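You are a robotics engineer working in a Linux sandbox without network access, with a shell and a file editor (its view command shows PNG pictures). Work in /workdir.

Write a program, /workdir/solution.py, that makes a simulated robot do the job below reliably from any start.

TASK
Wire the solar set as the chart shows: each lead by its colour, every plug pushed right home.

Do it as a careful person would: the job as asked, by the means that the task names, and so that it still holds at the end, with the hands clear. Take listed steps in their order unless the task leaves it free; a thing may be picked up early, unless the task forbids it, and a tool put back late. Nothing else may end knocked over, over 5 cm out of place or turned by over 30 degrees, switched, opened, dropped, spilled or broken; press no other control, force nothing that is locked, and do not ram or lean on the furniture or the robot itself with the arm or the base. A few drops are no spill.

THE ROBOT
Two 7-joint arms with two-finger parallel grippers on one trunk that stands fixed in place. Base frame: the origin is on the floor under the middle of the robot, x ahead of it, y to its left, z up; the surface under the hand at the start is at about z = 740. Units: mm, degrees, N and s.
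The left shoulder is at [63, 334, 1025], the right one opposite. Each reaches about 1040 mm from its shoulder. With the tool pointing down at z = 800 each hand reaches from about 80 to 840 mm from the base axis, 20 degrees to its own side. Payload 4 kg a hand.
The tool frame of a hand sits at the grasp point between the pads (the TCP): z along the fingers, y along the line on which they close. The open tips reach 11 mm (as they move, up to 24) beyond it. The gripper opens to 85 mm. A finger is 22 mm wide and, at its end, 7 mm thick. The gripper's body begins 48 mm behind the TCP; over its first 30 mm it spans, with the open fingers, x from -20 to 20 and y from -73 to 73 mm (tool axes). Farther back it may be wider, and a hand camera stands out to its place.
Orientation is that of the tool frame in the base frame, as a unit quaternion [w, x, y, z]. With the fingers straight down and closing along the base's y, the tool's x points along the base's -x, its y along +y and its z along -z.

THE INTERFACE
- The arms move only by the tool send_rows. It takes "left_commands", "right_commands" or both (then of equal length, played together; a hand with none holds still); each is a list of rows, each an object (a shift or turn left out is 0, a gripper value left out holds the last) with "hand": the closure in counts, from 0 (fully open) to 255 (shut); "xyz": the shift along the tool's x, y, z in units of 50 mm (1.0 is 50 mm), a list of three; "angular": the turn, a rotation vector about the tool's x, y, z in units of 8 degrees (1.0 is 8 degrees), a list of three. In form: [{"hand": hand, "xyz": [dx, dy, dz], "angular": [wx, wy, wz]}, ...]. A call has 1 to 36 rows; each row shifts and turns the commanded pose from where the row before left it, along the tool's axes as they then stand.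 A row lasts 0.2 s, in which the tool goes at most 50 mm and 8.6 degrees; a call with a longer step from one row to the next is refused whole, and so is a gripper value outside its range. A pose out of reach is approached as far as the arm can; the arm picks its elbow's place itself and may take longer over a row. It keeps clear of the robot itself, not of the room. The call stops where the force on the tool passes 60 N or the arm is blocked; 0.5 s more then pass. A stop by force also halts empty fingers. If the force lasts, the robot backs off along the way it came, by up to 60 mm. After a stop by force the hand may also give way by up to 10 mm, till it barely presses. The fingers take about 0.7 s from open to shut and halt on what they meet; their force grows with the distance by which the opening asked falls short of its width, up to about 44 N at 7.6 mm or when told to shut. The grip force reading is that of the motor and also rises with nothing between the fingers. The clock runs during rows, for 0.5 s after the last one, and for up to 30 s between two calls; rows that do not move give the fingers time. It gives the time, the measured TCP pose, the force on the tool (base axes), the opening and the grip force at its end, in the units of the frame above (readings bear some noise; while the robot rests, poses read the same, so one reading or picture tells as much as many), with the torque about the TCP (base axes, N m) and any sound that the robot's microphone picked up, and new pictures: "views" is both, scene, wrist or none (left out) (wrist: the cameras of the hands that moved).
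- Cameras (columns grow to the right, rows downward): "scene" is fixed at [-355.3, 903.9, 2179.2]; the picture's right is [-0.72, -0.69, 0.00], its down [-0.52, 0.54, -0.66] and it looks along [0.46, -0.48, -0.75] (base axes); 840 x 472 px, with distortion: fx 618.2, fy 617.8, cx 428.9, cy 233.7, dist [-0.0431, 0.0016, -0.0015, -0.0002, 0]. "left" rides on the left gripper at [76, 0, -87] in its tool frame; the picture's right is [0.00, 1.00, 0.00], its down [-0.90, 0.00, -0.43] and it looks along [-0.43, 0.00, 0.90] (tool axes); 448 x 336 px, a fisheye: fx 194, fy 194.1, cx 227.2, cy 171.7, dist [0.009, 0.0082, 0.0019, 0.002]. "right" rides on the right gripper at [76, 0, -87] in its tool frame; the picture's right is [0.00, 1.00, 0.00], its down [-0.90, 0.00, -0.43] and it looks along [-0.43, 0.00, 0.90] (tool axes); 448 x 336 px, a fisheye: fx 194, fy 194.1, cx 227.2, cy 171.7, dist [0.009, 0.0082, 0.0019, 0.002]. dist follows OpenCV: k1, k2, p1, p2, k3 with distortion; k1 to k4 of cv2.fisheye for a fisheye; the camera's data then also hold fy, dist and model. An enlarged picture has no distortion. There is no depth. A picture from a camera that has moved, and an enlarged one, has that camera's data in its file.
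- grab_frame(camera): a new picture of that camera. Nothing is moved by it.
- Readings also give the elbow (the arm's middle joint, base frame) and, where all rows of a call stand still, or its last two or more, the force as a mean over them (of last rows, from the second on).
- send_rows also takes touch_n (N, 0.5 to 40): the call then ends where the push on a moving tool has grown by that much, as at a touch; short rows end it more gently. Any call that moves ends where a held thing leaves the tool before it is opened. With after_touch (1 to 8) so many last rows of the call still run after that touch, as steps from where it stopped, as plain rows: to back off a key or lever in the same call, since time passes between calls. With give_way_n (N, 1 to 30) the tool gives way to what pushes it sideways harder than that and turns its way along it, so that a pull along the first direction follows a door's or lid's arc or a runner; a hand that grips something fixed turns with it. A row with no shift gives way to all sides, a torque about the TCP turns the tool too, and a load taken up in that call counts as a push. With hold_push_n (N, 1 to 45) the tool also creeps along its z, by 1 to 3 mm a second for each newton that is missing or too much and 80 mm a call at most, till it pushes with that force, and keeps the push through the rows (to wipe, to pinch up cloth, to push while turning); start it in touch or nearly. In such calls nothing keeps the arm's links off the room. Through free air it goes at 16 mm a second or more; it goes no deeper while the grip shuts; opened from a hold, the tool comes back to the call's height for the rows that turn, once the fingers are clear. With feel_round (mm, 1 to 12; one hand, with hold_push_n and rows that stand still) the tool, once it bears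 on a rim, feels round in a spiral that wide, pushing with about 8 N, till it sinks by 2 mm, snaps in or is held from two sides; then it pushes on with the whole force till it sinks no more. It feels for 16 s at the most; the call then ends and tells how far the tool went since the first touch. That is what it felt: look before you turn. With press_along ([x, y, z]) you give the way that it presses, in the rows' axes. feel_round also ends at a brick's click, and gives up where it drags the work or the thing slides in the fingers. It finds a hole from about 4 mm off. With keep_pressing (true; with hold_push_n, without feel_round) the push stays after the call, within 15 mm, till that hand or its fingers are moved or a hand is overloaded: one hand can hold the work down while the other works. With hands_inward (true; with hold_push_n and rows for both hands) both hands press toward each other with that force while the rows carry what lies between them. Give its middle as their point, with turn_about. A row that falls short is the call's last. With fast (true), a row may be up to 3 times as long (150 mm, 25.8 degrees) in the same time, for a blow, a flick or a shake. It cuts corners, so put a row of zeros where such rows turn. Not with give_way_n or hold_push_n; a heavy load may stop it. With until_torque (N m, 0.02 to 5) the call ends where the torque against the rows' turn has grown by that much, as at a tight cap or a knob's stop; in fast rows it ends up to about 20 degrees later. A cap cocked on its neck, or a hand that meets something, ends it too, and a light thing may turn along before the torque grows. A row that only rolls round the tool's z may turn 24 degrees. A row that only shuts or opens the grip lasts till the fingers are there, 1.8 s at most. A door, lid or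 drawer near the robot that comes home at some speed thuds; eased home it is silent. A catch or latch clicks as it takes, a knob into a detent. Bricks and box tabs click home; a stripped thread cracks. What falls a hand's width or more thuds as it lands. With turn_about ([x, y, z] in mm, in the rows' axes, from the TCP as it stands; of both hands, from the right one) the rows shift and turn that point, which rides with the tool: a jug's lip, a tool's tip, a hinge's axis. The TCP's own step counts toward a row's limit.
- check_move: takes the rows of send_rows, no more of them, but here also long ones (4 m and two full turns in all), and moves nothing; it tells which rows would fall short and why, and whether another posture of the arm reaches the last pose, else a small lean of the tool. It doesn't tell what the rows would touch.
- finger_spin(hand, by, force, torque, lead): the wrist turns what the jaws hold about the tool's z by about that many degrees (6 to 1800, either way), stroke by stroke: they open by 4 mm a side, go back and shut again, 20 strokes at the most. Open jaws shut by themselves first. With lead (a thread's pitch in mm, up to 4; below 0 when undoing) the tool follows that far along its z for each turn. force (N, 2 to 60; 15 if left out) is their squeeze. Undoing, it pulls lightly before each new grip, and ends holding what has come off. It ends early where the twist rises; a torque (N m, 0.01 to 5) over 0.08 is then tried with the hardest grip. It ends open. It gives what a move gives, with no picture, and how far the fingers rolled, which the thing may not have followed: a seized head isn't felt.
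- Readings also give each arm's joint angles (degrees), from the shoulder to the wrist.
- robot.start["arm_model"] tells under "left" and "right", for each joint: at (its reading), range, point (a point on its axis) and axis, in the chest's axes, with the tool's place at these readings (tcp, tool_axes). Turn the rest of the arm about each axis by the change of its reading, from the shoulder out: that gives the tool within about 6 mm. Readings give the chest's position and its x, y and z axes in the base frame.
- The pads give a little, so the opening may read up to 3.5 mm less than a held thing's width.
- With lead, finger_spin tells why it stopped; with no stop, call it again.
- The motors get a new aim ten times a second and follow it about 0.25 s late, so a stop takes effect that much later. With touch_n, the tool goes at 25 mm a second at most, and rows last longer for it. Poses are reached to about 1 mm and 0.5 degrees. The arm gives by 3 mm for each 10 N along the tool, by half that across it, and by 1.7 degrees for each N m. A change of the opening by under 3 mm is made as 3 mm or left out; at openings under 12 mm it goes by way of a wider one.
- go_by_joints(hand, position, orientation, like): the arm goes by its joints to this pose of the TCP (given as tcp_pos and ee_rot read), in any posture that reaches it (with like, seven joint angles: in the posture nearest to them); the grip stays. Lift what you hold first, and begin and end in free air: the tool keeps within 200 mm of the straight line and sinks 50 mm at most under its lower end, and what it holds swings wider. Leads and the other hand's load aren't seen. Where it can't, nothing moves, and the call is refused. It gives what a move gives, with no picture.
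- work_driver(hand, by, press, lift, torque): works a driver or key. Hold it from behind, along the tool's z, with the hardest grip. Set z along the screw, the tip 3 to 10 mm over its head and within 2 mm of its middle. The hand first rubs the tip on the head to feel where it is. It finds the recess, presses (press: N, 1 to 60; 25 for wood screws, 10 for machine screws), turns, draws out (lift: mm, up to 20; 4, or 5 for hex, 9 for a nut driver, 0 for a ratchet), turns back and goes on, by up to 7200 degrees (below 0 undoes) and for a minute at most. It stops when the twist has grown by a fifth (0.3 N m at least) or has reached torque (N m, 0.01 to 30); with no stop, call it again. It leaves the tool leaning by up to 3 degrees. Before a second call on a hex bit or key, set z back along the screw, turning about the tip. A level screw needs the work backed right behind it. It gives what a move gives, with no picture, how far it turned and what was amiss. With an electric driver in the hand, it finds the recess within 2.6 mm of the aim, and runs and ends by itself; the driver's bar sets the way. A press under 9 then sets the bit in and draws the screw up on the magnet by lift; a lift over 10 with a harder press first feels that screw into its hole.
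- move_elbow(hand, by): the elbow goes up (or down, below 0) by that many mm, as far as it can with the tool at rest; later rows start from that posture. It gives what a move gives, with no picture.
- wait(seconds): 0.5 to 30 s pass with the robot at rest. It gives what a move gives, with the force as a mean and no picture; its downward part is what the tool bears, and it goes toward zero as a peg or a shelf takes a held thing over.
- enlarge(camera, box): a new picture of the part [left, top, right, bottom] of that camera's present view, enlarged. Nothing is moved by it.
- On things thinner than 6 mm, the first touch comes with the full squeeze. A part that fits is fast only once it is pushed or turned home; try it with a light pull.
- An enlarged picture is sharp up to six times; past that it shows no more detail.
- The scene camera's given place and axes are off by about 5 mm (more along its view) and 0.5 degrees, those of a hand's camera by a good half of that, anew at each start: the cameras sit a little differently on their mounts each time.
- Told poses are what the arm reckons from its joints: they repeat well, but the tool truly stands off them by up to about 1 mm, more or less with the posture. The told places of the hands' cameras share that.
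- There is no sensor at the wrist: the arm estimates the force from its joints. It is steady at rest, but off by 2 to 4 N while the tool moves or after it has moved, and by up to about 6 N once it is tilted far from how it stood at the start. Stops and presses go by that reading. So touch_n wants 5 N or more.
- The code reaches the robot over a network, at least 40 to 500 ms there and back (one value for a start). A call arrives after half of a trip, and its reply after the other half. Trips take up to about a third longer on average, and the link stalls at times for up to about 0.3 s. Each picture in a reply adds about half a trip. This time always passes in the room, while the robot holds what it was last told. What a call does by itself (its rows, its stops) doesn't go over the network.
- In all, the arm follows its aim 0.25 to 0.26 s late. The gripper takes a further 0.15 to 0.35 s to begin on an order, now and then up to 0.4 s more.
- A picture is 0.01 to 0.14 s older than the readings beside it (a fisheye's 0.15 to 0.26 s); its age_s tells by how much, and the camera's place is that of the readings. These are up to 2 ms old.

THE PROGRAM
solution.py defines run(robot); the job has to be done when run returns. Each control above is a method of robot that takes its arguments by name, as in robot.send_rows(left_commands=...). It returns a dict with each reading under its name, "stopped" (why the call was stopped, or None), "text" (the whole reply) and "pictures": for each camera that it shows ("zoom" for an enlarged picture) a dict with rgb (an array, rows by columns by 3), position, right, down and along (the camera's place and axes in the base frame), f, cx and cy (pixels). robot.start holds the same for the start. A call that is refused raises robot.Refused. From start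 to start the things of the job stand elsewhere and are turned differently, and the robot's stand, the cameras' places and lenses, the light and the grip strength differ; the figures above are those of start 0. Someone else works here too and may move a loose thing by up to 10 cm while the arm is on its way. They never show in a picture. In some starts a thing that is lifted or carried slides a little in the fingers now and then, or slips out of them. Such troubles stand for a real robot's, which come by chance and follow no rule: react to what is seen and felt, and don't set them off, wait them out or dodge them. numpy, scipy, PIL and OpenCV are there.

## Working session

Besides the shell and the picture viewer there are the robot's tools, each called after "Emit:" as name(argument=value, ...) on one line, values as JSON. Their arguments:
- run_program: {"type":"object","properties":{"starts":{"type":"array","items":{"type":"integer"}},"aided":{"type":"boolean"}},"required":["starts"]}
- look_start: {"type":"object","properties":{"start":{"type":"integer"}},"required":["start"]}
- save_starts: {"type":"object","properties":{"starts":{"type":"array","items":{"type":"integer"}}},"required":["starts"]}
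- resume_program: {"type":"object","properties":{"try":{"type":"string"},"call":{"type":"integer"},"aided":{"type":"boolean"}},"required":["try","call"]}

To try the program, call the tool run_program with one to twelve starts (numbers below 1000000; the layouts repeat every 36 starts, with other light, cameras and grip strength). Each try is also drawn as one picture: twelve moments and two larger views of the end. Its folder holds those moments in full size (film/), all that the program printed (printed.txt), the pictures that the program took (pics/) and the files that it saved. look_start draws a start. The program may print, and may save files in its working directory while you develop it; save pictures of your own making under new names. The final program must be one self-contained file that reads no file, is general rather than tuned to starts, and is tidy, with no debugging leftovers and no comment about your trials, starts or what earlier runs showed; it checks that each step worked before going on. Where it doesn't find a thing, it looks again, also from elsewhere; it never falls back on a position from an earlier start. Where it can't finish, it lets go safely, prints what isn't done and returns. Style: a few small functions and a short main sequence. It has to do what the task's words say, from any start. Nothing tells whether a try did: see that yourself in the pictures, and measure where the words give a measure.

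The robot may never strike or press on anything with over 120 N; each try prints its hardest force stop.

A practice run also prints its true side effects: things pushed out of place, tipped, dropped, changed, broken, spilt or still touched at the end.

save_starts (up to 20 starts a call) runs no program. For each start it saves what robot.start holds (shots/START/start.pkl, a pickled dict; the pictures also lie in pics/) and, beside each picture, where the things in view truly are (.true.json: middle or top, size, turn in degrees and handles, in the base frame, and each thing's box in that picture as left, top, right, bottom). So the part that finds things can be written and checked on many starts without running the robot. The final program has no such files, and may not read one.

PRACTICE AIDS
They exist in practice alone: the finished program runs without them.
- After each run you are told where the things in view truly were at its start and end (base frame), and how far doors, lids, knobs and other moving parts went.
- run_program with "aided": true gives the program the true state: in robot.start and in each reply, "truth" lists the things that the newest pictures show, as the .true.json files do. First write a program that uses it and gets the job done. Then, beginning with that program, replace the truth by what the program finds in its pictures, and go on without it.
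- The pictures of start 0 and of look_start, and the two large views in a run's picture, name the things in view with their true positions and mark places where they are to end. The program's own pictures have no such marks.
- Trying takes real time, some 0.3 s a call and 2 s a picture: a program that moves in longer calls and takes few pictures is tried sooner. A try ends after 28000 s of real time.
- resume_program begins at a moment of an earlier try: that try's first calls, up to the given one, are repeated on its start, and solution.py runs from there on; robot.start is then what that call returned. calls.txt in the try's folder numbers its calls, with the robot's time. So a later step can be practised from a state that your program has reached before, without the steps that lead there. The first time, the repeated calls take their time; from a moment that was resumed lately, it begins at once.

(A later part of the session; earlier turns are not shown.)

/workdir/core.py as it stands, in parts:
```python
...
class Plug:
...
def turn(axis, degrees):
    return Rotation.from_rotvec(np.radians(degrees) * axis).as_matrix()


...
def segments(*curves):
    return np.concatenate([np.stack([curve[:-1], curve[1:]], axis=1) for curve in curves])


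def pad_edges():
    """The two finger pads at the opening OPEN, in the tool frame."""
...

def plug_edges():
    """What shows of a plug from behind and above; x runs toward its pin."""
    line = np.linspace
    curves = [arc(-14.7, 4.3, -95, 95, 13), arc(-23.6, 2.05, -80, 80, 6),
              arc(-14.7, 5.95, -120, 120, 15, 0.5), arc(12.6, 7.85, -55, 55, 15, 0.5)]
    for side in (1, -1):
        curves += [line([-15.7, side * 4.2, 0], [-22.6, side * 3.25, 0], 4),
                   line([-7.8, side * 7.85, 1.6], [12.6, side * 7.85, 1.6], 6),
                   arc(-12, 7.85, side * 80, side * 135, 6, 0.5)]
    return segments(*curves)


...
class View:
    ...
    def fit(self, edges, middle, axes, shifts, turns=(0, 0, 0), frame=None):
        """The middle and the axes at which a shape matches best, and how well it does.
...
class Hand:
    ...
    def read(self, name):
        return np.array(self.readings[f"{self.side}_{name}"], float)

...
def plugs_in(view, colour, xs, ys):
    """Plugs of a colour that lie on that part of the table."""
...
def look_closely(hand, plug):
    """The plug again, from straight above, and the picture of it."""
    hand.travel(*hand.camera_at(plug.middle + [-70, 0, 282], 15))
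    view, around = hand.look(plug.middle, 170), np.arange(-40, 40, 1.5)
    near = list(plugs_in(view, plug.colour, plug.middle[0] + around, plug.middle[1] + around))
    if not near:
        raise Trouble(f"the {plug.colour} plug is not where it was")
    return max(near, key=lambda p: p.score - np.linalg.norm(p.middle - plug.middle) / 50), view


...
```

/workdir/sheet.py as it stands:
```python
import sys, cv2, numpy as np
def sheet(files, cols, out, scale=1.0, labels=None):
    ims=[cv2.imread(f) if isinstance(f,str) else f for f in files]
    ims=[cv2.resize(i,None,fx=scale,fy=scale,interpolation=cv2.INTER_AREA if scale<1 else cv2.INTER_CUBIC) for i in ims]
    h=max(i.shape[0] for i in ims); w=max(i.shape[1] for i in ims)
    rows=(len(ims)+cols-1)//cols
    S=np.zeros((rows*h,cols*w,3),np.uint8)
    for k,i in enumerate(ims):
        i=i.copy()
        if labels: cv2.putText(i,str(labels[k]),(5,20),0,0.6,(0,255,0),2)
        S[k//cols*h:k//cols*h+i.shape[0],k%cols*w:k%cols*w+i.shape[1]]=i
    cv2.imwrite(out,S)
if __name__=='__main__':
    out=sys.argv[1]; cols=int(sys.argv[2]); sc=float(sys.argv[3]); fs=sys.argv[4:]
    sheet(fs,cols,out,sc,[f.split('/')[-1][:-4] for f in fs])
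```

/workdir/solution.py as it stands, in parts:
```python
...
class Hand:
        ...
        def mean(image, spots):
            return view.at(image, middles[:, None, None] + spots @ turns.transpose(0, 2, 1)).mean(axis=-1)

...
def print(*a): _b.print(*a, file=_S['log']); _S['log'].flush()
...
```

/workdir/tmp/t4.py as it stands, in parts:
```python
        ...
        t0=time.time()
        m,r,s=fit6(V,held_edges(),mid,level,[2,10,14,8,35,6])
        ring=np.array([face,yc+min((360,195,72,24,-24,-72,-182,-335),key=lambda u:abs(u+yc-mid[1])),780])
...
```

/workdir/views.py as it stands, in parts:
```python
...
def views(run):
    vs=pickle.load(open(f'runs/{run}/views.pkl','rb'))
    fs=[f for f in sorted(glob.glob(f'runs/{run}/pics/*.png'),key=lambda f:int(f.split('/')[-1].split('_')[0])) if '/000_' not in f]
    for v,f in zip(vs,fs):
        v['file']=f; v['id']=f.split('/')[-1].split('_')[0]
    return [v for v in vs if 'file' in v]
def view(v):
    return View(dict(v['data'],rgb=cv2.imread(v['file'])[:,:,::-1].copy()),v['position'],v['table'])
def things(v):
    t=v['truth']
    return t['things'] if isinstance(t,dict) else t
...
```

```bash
        opening=float(self.read('opening')), table=self.table, data={k: x for k, x in v.data.items() if k != 'rgb'}, truth=r.last.get('truth'), mount=self.mount))
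    _pk.dump(_S['views'], open('views.pkl', 'wb'))
    return v
Hand.look = _look2
_run = run
def run(robot):
    _S['log'] = open('log.txt', 'w'); _S['views'] = []
    np.set_printoptions(suppress=True, precision=1)
    _S['robot'] = _Robot(robot)
    try: _run(_S['robot'])
    except Exception: note('CRASH', _tb.format_exc()); print('CRASH')
    note('END', _S['robot'].last.get('t'), _S['robot'].n)
E
cat > views.py <<'E'
import pickle, glob, numpy as np, cv2, json
import core
from core import *
core.note=lambda *a: None
np.set_printoptions(suppress=True,precision=1,linewidth=200)
def views(run):
    vs=pickle.load(open(f'runs/{run}/views.pkl','rb'))
    fs=[f for f in sorted(glob.glob(f'runs/{run}/pics/*.png'),key=lambda f:int(f.split('/')[-1].split('_')[0])) if '/000_' not in f]
    for v,f in zip(vs,fs):
        v['file']=f; v['id']=f.split('/')[-1].split('_')[0]
    return [v for v in vs if 'file' in v]
def view(v):
    return View(dict(v['data'],rgb=cv2.imread(v['file'])[:,:,::-1].copy()),v['position'],v['table'])
def things(v):
    t=v['truth']
    return t['things'] if isinstance(t,dict) else t
def nearest_plug(v):
    ps=[t for t in things(v) or [] if t['name'].endswith('plug')]
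    return min(ps,key=lambda t:np.linalg.norm(np.array(t['centre'])-v['place'])) if ps else None
def row(run):
    l=[x for x in open(f'runs/{run}/log.txt') if x.startswith('ROW')][0].split(); return float(l[1]),float(l[2])
def canvas(V,scale=2):
    return cv2.resize(np.clip((V.data['rgb'][:,:,::-1]/255.)**0.7*255,0,255).astype(np.uint8),None,fx=scale,fy=scale,interpolation=cv2.INTER_CUBIC)
def dots(V,im,points,scale=2,colour=(0,255,0),r=16):
    for p in (V.project(np.reshape(points,(-1,3)))+0.5)*scale-0.5:
        cv2.circle(im,tuple(np.round(p*16).astype(int).tolist()),r,colour,-1,cv2.LINE_AA,4)
    return im
E
cat > tmp/t10.py <<'E'
import sys,time; sys.path.insert(0,'/workdir')
from views import *
from sheet import sheet
RUNS=['015_start4','016_start5','016_start8','016_start13','016_start14']
E=[];ims=[];HE=[]
for run in RUNS:
    vs=views(run); M={}
    for v in vs:
        if v['who']=='calibrate':
            V=view(v); m,_,s=V.fit(pad_edges(),v['place'],v['axes'],(12,12,12)); M[v['side']]=v['mount']-v['axes'].T@(m-v['place']); print(run,M[v['side']],round(s,2)); continue
        V=view(dict(v,position=v['place']+v['axes']@M[v['side']]))
        if v['who']=='before_socket':
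            usual=v['axes']@tool_axes(0,PITCH).T; ex=v['place']-usual@hold_offset(); t0=time.time()
            m,r,s=V.fit(plug_edges(),ex,usual,(2,12,16),(8,45,5)); t=nearest_plug(v)
            HE.append([*(m-t['centre']),np.degrees(np.arcsin(r[2,0]))-t['tilt']+90,s*10,time.time()-t0])
        if v['who']!='inspect': continue
        c=V.position+[70,0,-282]
        t=min([t for t in things(v) if t['name'].endswith('plug')],key=lambda t:np.linalg.norm(t['centre']-c))
        a=np.arange(-50,50,1.5); t0=time.time()
        p=min(plugs_in(V,t['name'].split()[0],c[0]+a,c[1]+a),key=lambda p:np.linalg.norm(p.middle-c))
        cr=crowding(V,p.middle,p.yaw,(-28,13),(12.5,23))
        E.append([*(p.middle-t['centre'])[:2],(p.yaw-t['yaw']-90+180)%360-180,cr*100,time.time()-t0])
        if len(ims)<8 and run=='016_start8':
            im=canvas(V,1); im[V.colours['any']>0.5]//=2
            ims.append(dots(V,im,[q for q,_ in follow_cable(V,p)],1))
E=np.array(E); print(E.T[3]); print(E.mean(0),E.std(0))
HE=np.array(HE); print(HE.T[:5]); print(np.median(HE,0),HE.std(0))
sheet(ims,4,'tmp/a.png',0.8)
E
python tmp/t10.py
```

```text
015_start4 [ 75.9  -0.7 -81. ] 0.54
015_start4 [ 77.1  -1.5 -89.9] 0.58
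016_start5 [ 78.6   0.1 -89.1] 0.61
016_start5 [ 78.8   3.  -84.5] 0.53
016_start8 [ 74.2  -2.1 -82.7] 0.52
016_start8 [ 71.5  -1.9 -78.3] 0.52
016_start13 [ 73.1  -3.  -85. ] 0.54
016_start13 [ 77.4   2.4 -86.6] 0.54
016_start14 [ 75.5  -1.  -86.2] 0.59
016_start14 [ 76.    1.1 -86.1] 0.59
[ 0.   0.   0.   0.   0.   0.   0.   0.   0.   0.   0.   0.   0.   0.   0.   0.   0.   0.  18.   8.7  0.   0.   0.   0.   0.   0.   0.   0.  19.6  0.   0.   0.   0.   0.   0.   0.   8.5  0.   0.
  0. ]
[ 1.6 -0.2 -0.4  1.4  0. ] [1.3 1.  3.5 4.4 0. ]
[[ 0.9  0.3  2.7  1.  -1.  -1.   1.4 -0.6 -1.9 -1.8 -0.6 -1.1  3.6  1.5  2.8 -1.  -0.8  1.1  0.   2.   0.5  1.3  1.5  0.8  1.3  1.1  1.2 -2.6  0.2 -0.  -0.9 -1.1  0.5 -2.9  1.4  2.7  1.6  1.4]
 [ 0.4  0.7  0.1  0.5  0.  -1.2 -0.3  0.2  0.1  0.7  0.5 -0.8 -0.6 -1.2 -0.5 -0.5  0.3  0.1  1.   0.7  0.1  0.1  0.4 -0.5 -0.2 -0.1 -0.3 -0.  -0.2  0.  -1.6 -1.9 -0.9 -1.4 -1.2 -1.1 -0.7 -0.7]
 [ 0.4 -0.  -0.8  0.4 -0.4 -0.8 -1.3  0.3  0.9  1.1 -0.1  0.3 -1.5 -0.9 -1.7 -0.4  0.7 -0.1 -0.1 -0.6 -0.7 -0.6 -1.3  0.6  0.4 -0.2 -0.7  0.5 -1.7 -1.1 -0.6 -0.9 -1.   0.8 -1.6 -3.4 -2.6 -2.1]
 [ 0.1  0.3  1.1  0.5  0.8  0.8  4.1 -0.1 -0.5 -0.1  0.5  0.1  1.3  0.2  0.8 -0.   0.   0.6 -0.2  1.8  0.4  1.2  0.9 -0.3  0.5  0.4  1.5 -0.3  0.6  0.2 -0.7 -0.6 -0.  -1.1  0.4  0.6 -0.   0.3]
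 [ 6.5  6.3  5.8  6.1  5.5  6.1  5.8  6.6  6.6  6.1  5.8  6.6  6.   5.8  5.7  6.6  6.1  5.4  6.4  5.8  6.   6.2  5.7  6.3  6.5  5.8  5.8  6.7  6.4  5.7  6.7  6.4  6.2  5.6  6.5  5.7  6.1  5.8]]
[ 0.7 -0.1 -0.6  0.4  6.1  0.2] [1.5 0.7 1.  0.9 0.4 0. ]
```

View /workdir/tmp/a.png

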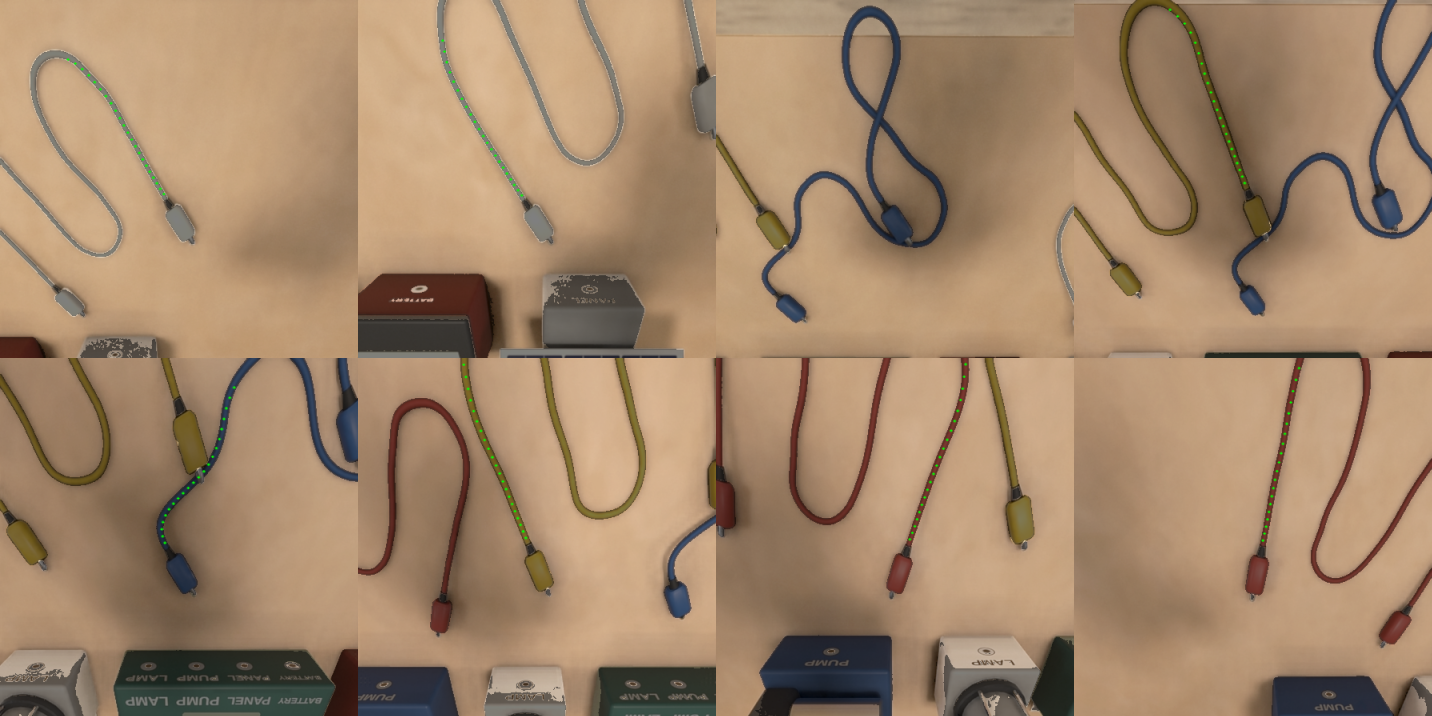

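```bash
cd /workdir && cat > tmp/t11.py <<'E'
import sys,time; sys.path.insert(0,'/workdir')
from views import *
from sheet import sheet
RUNS=['015_start4','016_start5','016_start8','016_start13','016_start14']
def top_edges(zf=5,zb=3):
    line=np.linspace
    curves=[line([14.5,-6,zf],[14.5,6,zf],5),line([-14.7,-5,zb],[-14.7,5,zb],5),line([-23.6,-2,1],[-23.6,2,1],3)]
    for side in (1,-1):
        curves+=[line([-12,side*7.85,0],[12,side*7.85,0],8),line([-15.7,side*4.2,0],[-22.6,side*3.25,0],4)]
    return segments(*curves)
E=[];ims=[]
for run in RUNS:
    vs=views(run); M={}
    for v in vs:
        if v['who']=='calibrate':
            V=view(v); m,_,s=V.fit(pad_edges(),v['place'],v['axes'],(12,12,12)); M[v['side']]=v['mount']-v['axes'].T@(m-v['place']); continue
        V=view(dict(v,position=v['place']+v['axes']@M[v['side']]))
        if v['who']!='inspect': continue
        c=V.position+[70,0,-282]
        t=min([t for t in things(v) if t['name'].endswith('plug')],key=lambda t:np.linalg.norm(t['centre']-c))
        a=np.arange(-50,50,1.5); t0=time.time()
        p=min(plugs_in(V,t['name'].split()[0],c[0]+a,c[1]+a),key=lambda p:np.linalg.norm(p.middle-c))
        m,r,s=V.fit(top_edges(),p.middle,turn(Z,p.yaw),(6,6,0),(0,0,30),np.eye(3)); yaw=np.degrees(np.arctan2(r[1,0],r[0,0]))
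        E.append([*(p.middle-t['centre'])[:2],(p.yaw-t['yaw']-90+180)%360-180,*(m-t['centre'])[:2],(yaw-t['yaw']-90+180)%360-180,s*10])
E=np.array(E); print(E.T[[2,3,5,6]]); print(E.mean(0),E.std(0))
E
python tmp/t11.py
```

```text
[[  0.1   0.5   0.6   0.4  -0.4   0.3  -0.3   0.4   0.5   0.5  -0.3  -0.2   0.7   0.6   1.6  -0.3   0.9   0.  -21.7  -1.3  -0.6  -0.5   0.4   1.    0.5  -0.4   0.4  -0.2  -0.1   0.6  -0.4   0.6
   -0.1   0.   -1.    0.1  -1.1   1.2   1.    1. ]
 [  2.4   1.6   2.    1.8  -0.6  -1.2  -0.2  -0.1   0.6   0.8   0.9   0.6   1.5   1.9   1.5   2.2   1.8   1.1   1.2   1.4   1.7   1.3   2.3   1.9   0.1   0.1  -0.3  -1.7  -1.7  -1.7  -1.8  -1.8
    0.7   0.1  -0.1  -0.5  -0.6  -0.5  -1.1  -0.7]
 [ -0.7  -0.2   0.9   0.9  -0.1  -0.4  -0.8  -1.   -0.1  -0.7   0.4  -0.3  -0.1   0.2   0.2  -1.1  -0.5  -1.2   1.1  -0.3  -1.   -0.8   1.3   0.8   0.3  -0.7  -0.8  -0.7   0.1   0.2  -1.4  -1.6
   -0.2  -0.6  -0.7   0.   -0.5   0.6   0.    0.7]
 [  7.3   7.2   6.4   6.4   6.4   6.4   5.3   5.3   7.6   7.6   6.5   6.9   7.4   7.2   5.9   6.    6.7   6.7   5.9   7.1   6.1   6.7   5.8   5.8   7.3   7.3   6.3   6.4   7.1   6.8   5.8   5.7
    7.9   7.8   6.5   6.8   7.6   6.8   5.7   5.7]]
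[ 1.6 -0.2 -0.4  0.4 -0.5 -0.2  6.6] [1.3 1.  3.5 1.3 0.7 0.7 0.7]
```

```bash
cd /workdir && python - <<'E'
s=open('core.py').read()
s=s.replace('''def plug_edges():
    """What shows of a plug from behind and above; x runs toward its pin."""''','''def lying_edges():
    """What shows of a plug from above; x runs toward its pin."""
    line = np.linspace
    curves = [line([14.5, -6, 5], [14.5, 6, 5], 5), line([-14.7, -5, 3], [-14.7, 5, 3], 5),
              line([-23.6, -2, 1], [-23.6, 2, 1], 3)]
    for side in (1, -1):
        curves += [line([-12, side * 7.85, 0], [12, side * 7.85, 0], 8),
                   line([-15.7, side * 4.2, 0], [-22.6, side * 3.25, 0], 4)]
    return segments(*curves)


def held_edges():
    """What shows of a plug in the fingers, seen from behind."""''').replace('plug_edges()','held_edges()')
s=s.replace('''    return max(near, key=lambda p: p.score - np.linalg.norm(p.middle - plug.middle) / 50), view
''','''    best = max(near, key=lambda p: p.score - np.linalg.norm(p.middle - plug.middle) / 50)
    middle, axes, score = view.fit(lying_edges(), best.middle, turn(Z, best.yaw), (6, 6, 0), (0, 0, 30), np.eye(3))
    return Plug(plug.colour, middle, np.degrees(np.arctan2(axes[1, 0], axes[0, 0])), score), view
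''')
open('core.py','w').write(s)
E
cat core.py dev.py > solution.py
```

```text
(no output)
```

Emit:
run_program(starts=[0], aided=true)

```text
start 0: the program ran to its end; ended at 655 s after 290 calls; force stops 0; side effects: none; picture: runs/017_start0/film.png
truly, at the start (base frame, mm): yellow lead middle [396.0, -65.0, 743.0]; yellow plug middle [416.0, 46.0, 748.0], turned -52.0 degrees; yellow plug middle [508.0, -73.0, 748.0], turned -52.0 degrees; red lead middle [460.0, -307.0, 743.0]; red plug middle [512.0, -207.0, 748.0], turned -70.0 degrees; red plug middle [565.0, -348.0, 748.0], turned -70.0 degrees; white lead middle [461.0, 454.0, 743.0]; white plug middle [521.0, 549.0, 748.0], turned -74.0 degrees; white plug middle [562.0, 405.0, 748.0], turned -74.0 degrees; blue lead middle [401.0, 140.0, 743.0]; blue plug middle [438.0, 191.0, 748.0], turned -57.0 degrees; blue plug middle [520.0, 65.0, 748.0], turned -57.0 degrees
truly, at the end (base frame, mm): yellow lead middle [388.0, -73.0, 743.0]; yellow plug middle [375.0, 55.0, 748.0], turned -32.0 degrees; yellow plug middle [487.0, -69.0, 748.0], turned -39.0 degrees; red lead middle [460.0, -307.0, 743.0]; red plug middle [512.0, -207.0, 748.0], turned -70.0 degrees; red plug middle [565.0, -348.0, 748.0], turned -70.0 degrees; white lead middle [461.0, 454.0, 743.0]; white plug middle [521.0, 549.0, 748.0], turned -74.0 degrees; white plug middle [562.0, 405.0, 748.0], turned -74.0 degrees; blue lead middle [509.0, -52.0, 750.0]; blue plug middle [479.0, 67.0, 756.0], turned -61.0 degrees; blue plug middle [591.0, -235.0, 780.0], turned -90.0 degrees
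Not done: the red plug is not in BATTERY (CONTROLLER).
Not done: the yellow plug is not in PANEL (CONTROLLER).
Not done: the blue plug is not in PUMP (CONTROLLER).
Not done: the white plug is not in LAMP (CONTROLLER).
Not done: the red plug is not in BATTERY (BATTERY).
Not done: the yellow plug is not in PANEL (PANEL).
Not done: the white plug is not in LAMP (LAMP).
```

```bash
cd /workdir; cut -c1-220 runs/017_start0/log.txt
```

```text
CAL left [ 77.6  -1.2 -90.8] 0.58
CAL right [ 72.6  -0.8 -83.9] 0.55
RINGS [606. 102. 740.] [(605.0, 459.1, 'pale'), (605.0, 294.2, 'red'), (605.0, 171.2, 'green'), (605.0, 123.2, 'green'), (605.0, 75.2, 'green'), (604.0, 27.0, 'green'), (604.0, -85.0, 'pale'), (604.0, -236.4, 'blue')]
PLUGS [('w', 522, 548, 14, 1.55), ('w', 563, 404, 14, 1.55), ('y', 507, -72, 40, 1.53), ('r', 564, -348, 20, 1.53), ('r', 513, -208, 19, 1.51), ('y', 417, 45, 37, 1.49), ('b', 519, 63, 32, 1.39), ('b', 439, 190, 32, 1.38
JOB right blue [519.4  63.1 748. ] PUMP PUMP 67.3 call 41
   close [519.8  64.7 748. ] 34 0.64 crowd 0.0 level 0.0 | true [520.  65. 748.] yaw 33 tilt 90
   lower [ 0.1 -0.2  1.1] None
   width 15.7
   held [ 0.6  0.1 -2.4] -0.5 0.57 ring [ 605.  -235.9  778.8] 0.72
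      push 3.6 [ 2.2  0.1 -0.7]   | true [ 582. -235.  780.] yaw 0 tilt 90
      push 7.8 [ 3.9  0.1 -0.7]   | true [ 584. -235.  780.] yaw 0 tilt 90
      push 13.2 [ 5.4  0.1 -0.3]   | true [ 585. -235.  780.] yaw 0 tilt 89
      push 17.0 [ 6.6  0.3 -0.4]   | true [ 586. -235.  780.] yaw 0 tilt 89
      push 16.6 [10.9  0.  -0.3] snap  | true [ 591. -235.  780.] yaw 0 tilt 89
      push 24.1 [11.   0.1 -0.3]   | true [ 591. -235.  780.] yaw 0 tilt 89
PLUGS [('w', 522, 548, 15, 1.55), ('w', 563, 404, 15, 1.55), ('r', 564, -348, 20, 1.54), ('b', 436, -3, -52, 1.53), ('y', 507, -72, 41, 1.49), ('r', 512, -209, 19, 1.48), ('y', 370, 63, 63, 1.47)]
JOB left blue [435.9  -3.2 748. ] PUMP CONTROLLER 150.3 call 80
   close [437.3  -2.3 748. ] -52 0.63 crowd 0.172 level 0.0 | true [436.  -2. 748.] yaw -52 tilt 90
   pull [413.5  84.3 746. ] -94 180 200 0.03
   lower [ 0.5  0.2 -0.2] None
   width 2.8
   set down [515.   75.2 748. ] 0
   lower [ 0.1 -0.9 -0.5] None
PLUGS [('w', 522, 549, 15, 1.59), ('b', 465, 31, -70, 1.59), ('r', 512, -208, 21, 1.58), ('y', 369, 63, 64, 1.58), ('w', 564, 404, 16, 1.52), ('y', 509, -74, 37, 1.49), ('r', 564, -348, 19, 1.46)]
JOB left blue [465.1  30.5 748. ] PUMP CONTROLLER 227.2 call 113
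   close [466.9  32.1 748. ] -68 0.59 crowd 0.116 level 0.0 | true [465.  32. 748.] yaw -69 tilt 90
   pull [466.9  32.1 748. ] -68 0 170 0.039
   lower [-0.5  0.1  0.4] None
   width 15.7
   set down [405.  125.2 748. ] 0
   lower [ 0.7 -0.2 -0.1] None
PLUGS [('w', 564, 404, 15, 1.58), ('y', 507, -72, 40, 1.57), ('b', 415, 124, 19, 1.55), ('w', 523, 548, 16, 1.51), ('r', 564, -349, 19, 1.51), ('r', 512, -207, 20, 1.5), ('y', 368, 63, 65, 1.46)]
JOB left blue [414.7 124.1 748. ] PUMP CONTROLLER 309.4 call 145
   close [418.5 126.2 748. ] 20 0.53 crowd 0.0 level 0.0 | true [412. 124. 756.] yaw 28 tilt 66
   lower [ 0.5 -0.2  0.1] None
   width 15.7
   held [-6.5  0.2  7.9] -24.5 0.48 ring [605.   76.2 780.2] 0.77
   TROUBLE the blue plug sits askew in the fingers
   set down [495.   85.2 748. ] 0
   lower [0.9 0.7 0.7] None
PLUGS [('w', 522, 548, 15, 1.55), ('w', 563, 404, 14, 1.55), ('r', 564, -348, 20, 1.51), ('y', 486, -68, 52, 1.49), ('y', 377, 55, 58, 1.48), ('r', 513, -209, 19, 1.43), ('b', 493, 88, -30, 1.39)]
JOB left blue [492.8  88.1 748. ] PUMP CONTROLLER 384.3 call 178
   close [496.5  88.2 748. ] -11 0.46 crowd 0.0 level 0.0 | true [489.  89. 756.] yaw -2 tilt 61
   lower [-0.7  1.1  0.1] None
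   width 15.7
   held [-1.6  1.   4.6] -37.0 0.46 ring [605.   76.1 779.5] 0.77
   TROUBLE the blue plug sits askew in the fingers
   set down [505.  135.2 748. ] 0
   lower [-1.5  0.3  0.9] None
PLUGS [('r', 512, -207, 21, 1.6), ('w', 522, 548, 14, 1.59), ('y', 377, 55, 57, 1.58), ('w', 564, 404, 15, 1.52), ('y', 487, -69, 51, 1.46), ('r', 563, -347, 19, 1.45), ('b', 506, 132, 24, 1.24)]
JOB left blue [506.4 131.7 748. ] PUMP CONTROLLER 456.4 call 212
   close [506.9 132.4 748. ] -4 0.52 crowd 0.0 level 0.0 | true [498. 134. 755.] yaw -1 tilt 58
   lower [0.1 0.9 0.4] None
   width 15.7
   held [-10.8   0.7   4.9] -40.5 0.44 ring [605.   76.1 780.2] 0.77
   TROUBLE the blue plug sits askew in the fingers
   set down [405.  115.2 748. ] 0
   lower [0.8 0.3 0.8] None
PLUGS [('w', 564, 404, 14, 1.59), ('y', 486, -69, 53, 1.59), ('r', 565, -349, 19, 1.57), ('b', 404, 117, -5, 1.57), ('w', 523, 548, 14, 1.51), ('r', 514, -208, 20, 1.49), ('y', 378, 54, 57, 1.09)]
JOB left blue [404.2 116.5 748. ] PUMP CONTROLLER 545.9 call 245
   close [407.5 115.9 748. ] -13 0.56 crowd 0.004 level 0.0 | true [402. 118. 754.] yaw 42 tilt 68
   lower [ 0.1  0.2 -0.1] None
   width 15.7
   held [-6.3  0.2  4.3] -19.4 0.55 ring [605.   76.1 780.1] 0.78
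   TROUBLE the blue plug sits askew in the fingers
   set down [485.   75.2 748. ] 0
   lower [ 0.8 -0.4  0.8] None
PLUGS [('w', 522, 548, 16, 1.55), ('w', 563, 404, 15, 1.55), ('y', 486, -69, 52, 1.52), ('y', 376, 55, 58, 1.51), ('r', 513, -209, 19, 1.5), ('r', 564, -348, 21, 1.49), ('b', 482, 66, 23, 1.45)]
JOB left blue [481.5  66.1 748. ] PUMP CONTROLLER 619.0 call 278
   close [486.3  68.7 748. ] 6 0.46 crowd 0.0 level 0.0 | true [479.  69. 756.] yaw 32 tilt 67
   lower [ 1.4 -0.5 -0.2] None
   width 22.1
   TROUBLE the fingers closed to 22 mm
   lower [ 0.4  0.2 -0.5] None
END 654.5 290
```

```bash
cd /workdir && cat > show.py <<'E'
import sys
from views import *
from sheet import sheet
run=sys.argv[1]; who=sys.argv[2].split(','); lo=int(sys.argv[3]) if len(sys.argv)>3 else 0; hi=int(sys.argv[4]) if len(sys.argv)>4 else 9999
vs=[v for v in views(run) if v['who'] in who and lo<=v['n']<=hi]
cols=int(sys.argv[5]) if len(sys.argv)>5 else 4; sc=float(sys.argv[6]) if len(sys.argv)>6 else 0.7
sheet([v['file'] for v in vs],min(cols,len(vs)),'tmp/a.png',sc,[f"{v['n']} {v['side'][0]}" for v in vs])
E
python show.py 017_start0 look_closely,aim 80 300 4 0.75; uptime; nproc; ps aux --sort=-%cpu | head -5 | cut -c1-200
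```

```text
 16:56:12 up  2:09,  0 users,  load average: 0.23, 0.15, 0.16
2
USER       PID %CPU %MEM    VSZ   RSS TTY      STAT START   TIME COMMAND
root         1  0.2  0.3  65024 13052 ?        S<Ll 14:47   0:20 /process_api --firecracker-init --addr 0.0.0.0:2024 --max-ws-buffer-size 32768 --block-local-connections --log-vsock-port 5002 --contro
root      3372  0.1  0.0      0     0 ?        I    16:55   0:00 [kdamond.0]
root      1743  0.0  0.0      0     0 ?        I    15:15   0:00 [kworker/0:2-events]
```

View /workdir/tmp/a.png

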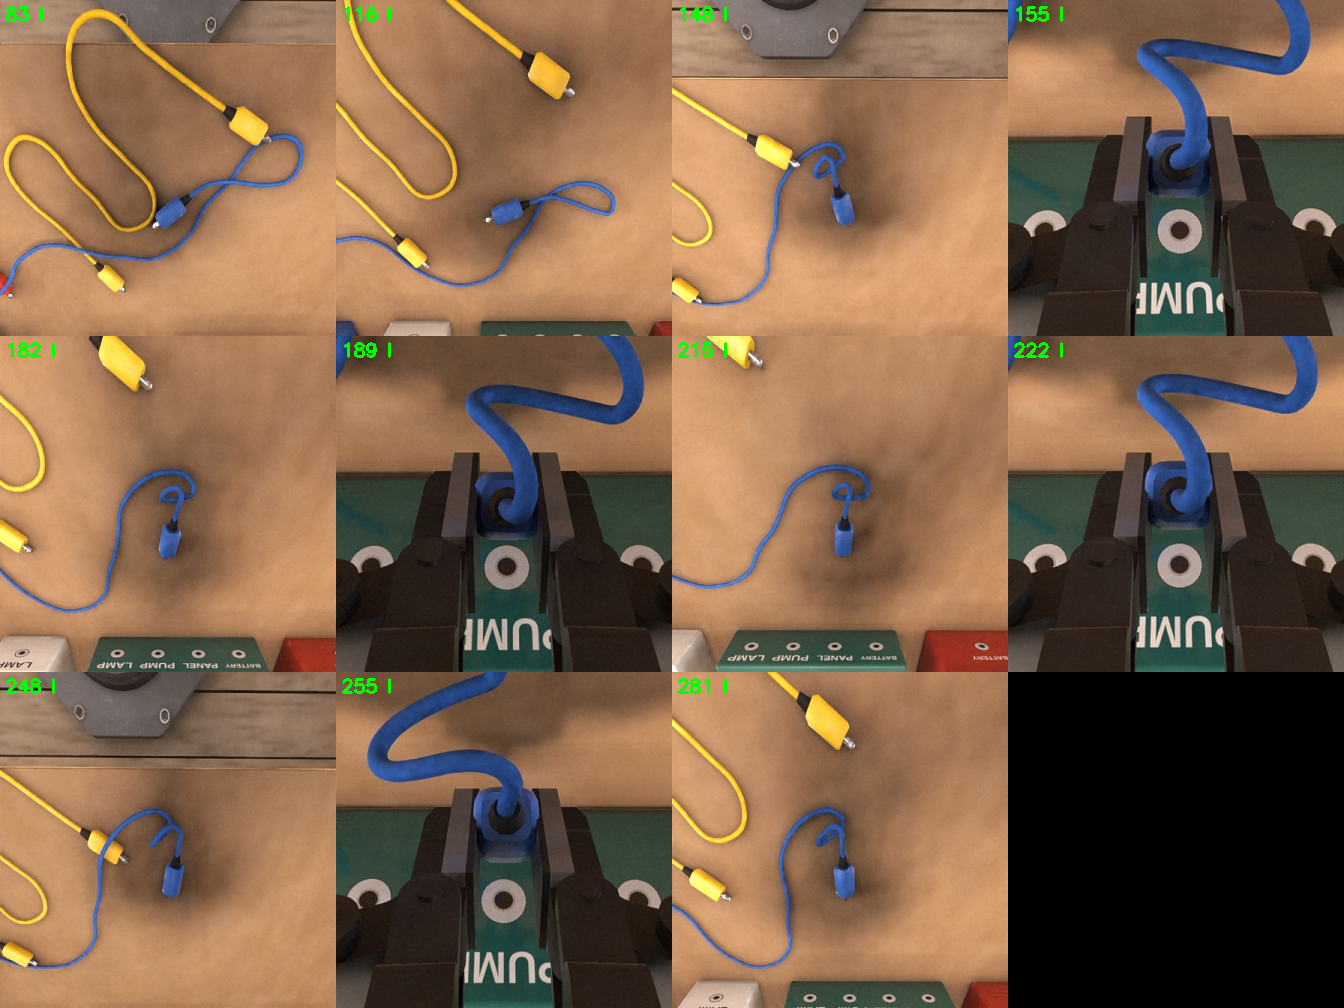

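```bash
cd /workdir && ls -la --time-style=full-iso runs/017_start0/pics | awk '{print $7,$9}' | grep png | sed -n '1,200p' | awk 'NR%6==0' | cut -c1-50; cat runs/017_start0/calls.txt | sed -n '40,82p' | tr '\n' ';'
```

```text
00:00:00.000000000 010_left.png
00:00:00.000000000 034_left.png
00:00:00.000000000 081_left.png
00:00:00.000000000 124_left.png
00:00:00.000000000 164_right.png
00:00:00.000000000 201_right.png
00:00:00.000000000 238_right.png
00:00:00.000000000 273_right.png
00:00:00.000000000 308_right.png
40 67.3 s go_by_joints;41 80.3 s check_move;42 80.4 s check_move;43 83.5 s send_rows;44 83.6 s enlarge;45 83.8 s check_move;46 84.8 s send_rows;47 86.9 s send_rows;48 90.3 s send_rows;49 91.8 s send_rows;50 112.4 s send_rows;51 112.5 s enlarge;52 114.1 s send_rows;53 115.4 s send_rows;54 116.6 s send_rows;55 118.1 s send_rows;56 119.5 s send_rows;57 120.8 s send_rows;58 122.2 s send_rows;59 123.5 s send_rows;60 124.9 s send_rows;61 126.9 s send_rows;62 128.4 s send_rows;63 129.4 s send_rows;64 131.5 s send_rows;65 133.7 s go_by_joints;66 133.8 s check_move;67 135.5 s send_rows;68 135.5 s grab_frame;69 135.6 s check_move;70 137.8 s send_rows;71 137.8 s grab_frame;72 141.5 s go_by_joints;73 141.5 s check_move;74 143.3 s send_rows;75 143.3 s grab_frame;76 143.4 s check_move;77 145.6 s send_rows;78 145.7 s grab_frame;79 150.3 s go_by_joints;80 164.4 s check_move;81 164.4 s check_move;82 168.2 s send_rows;
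```

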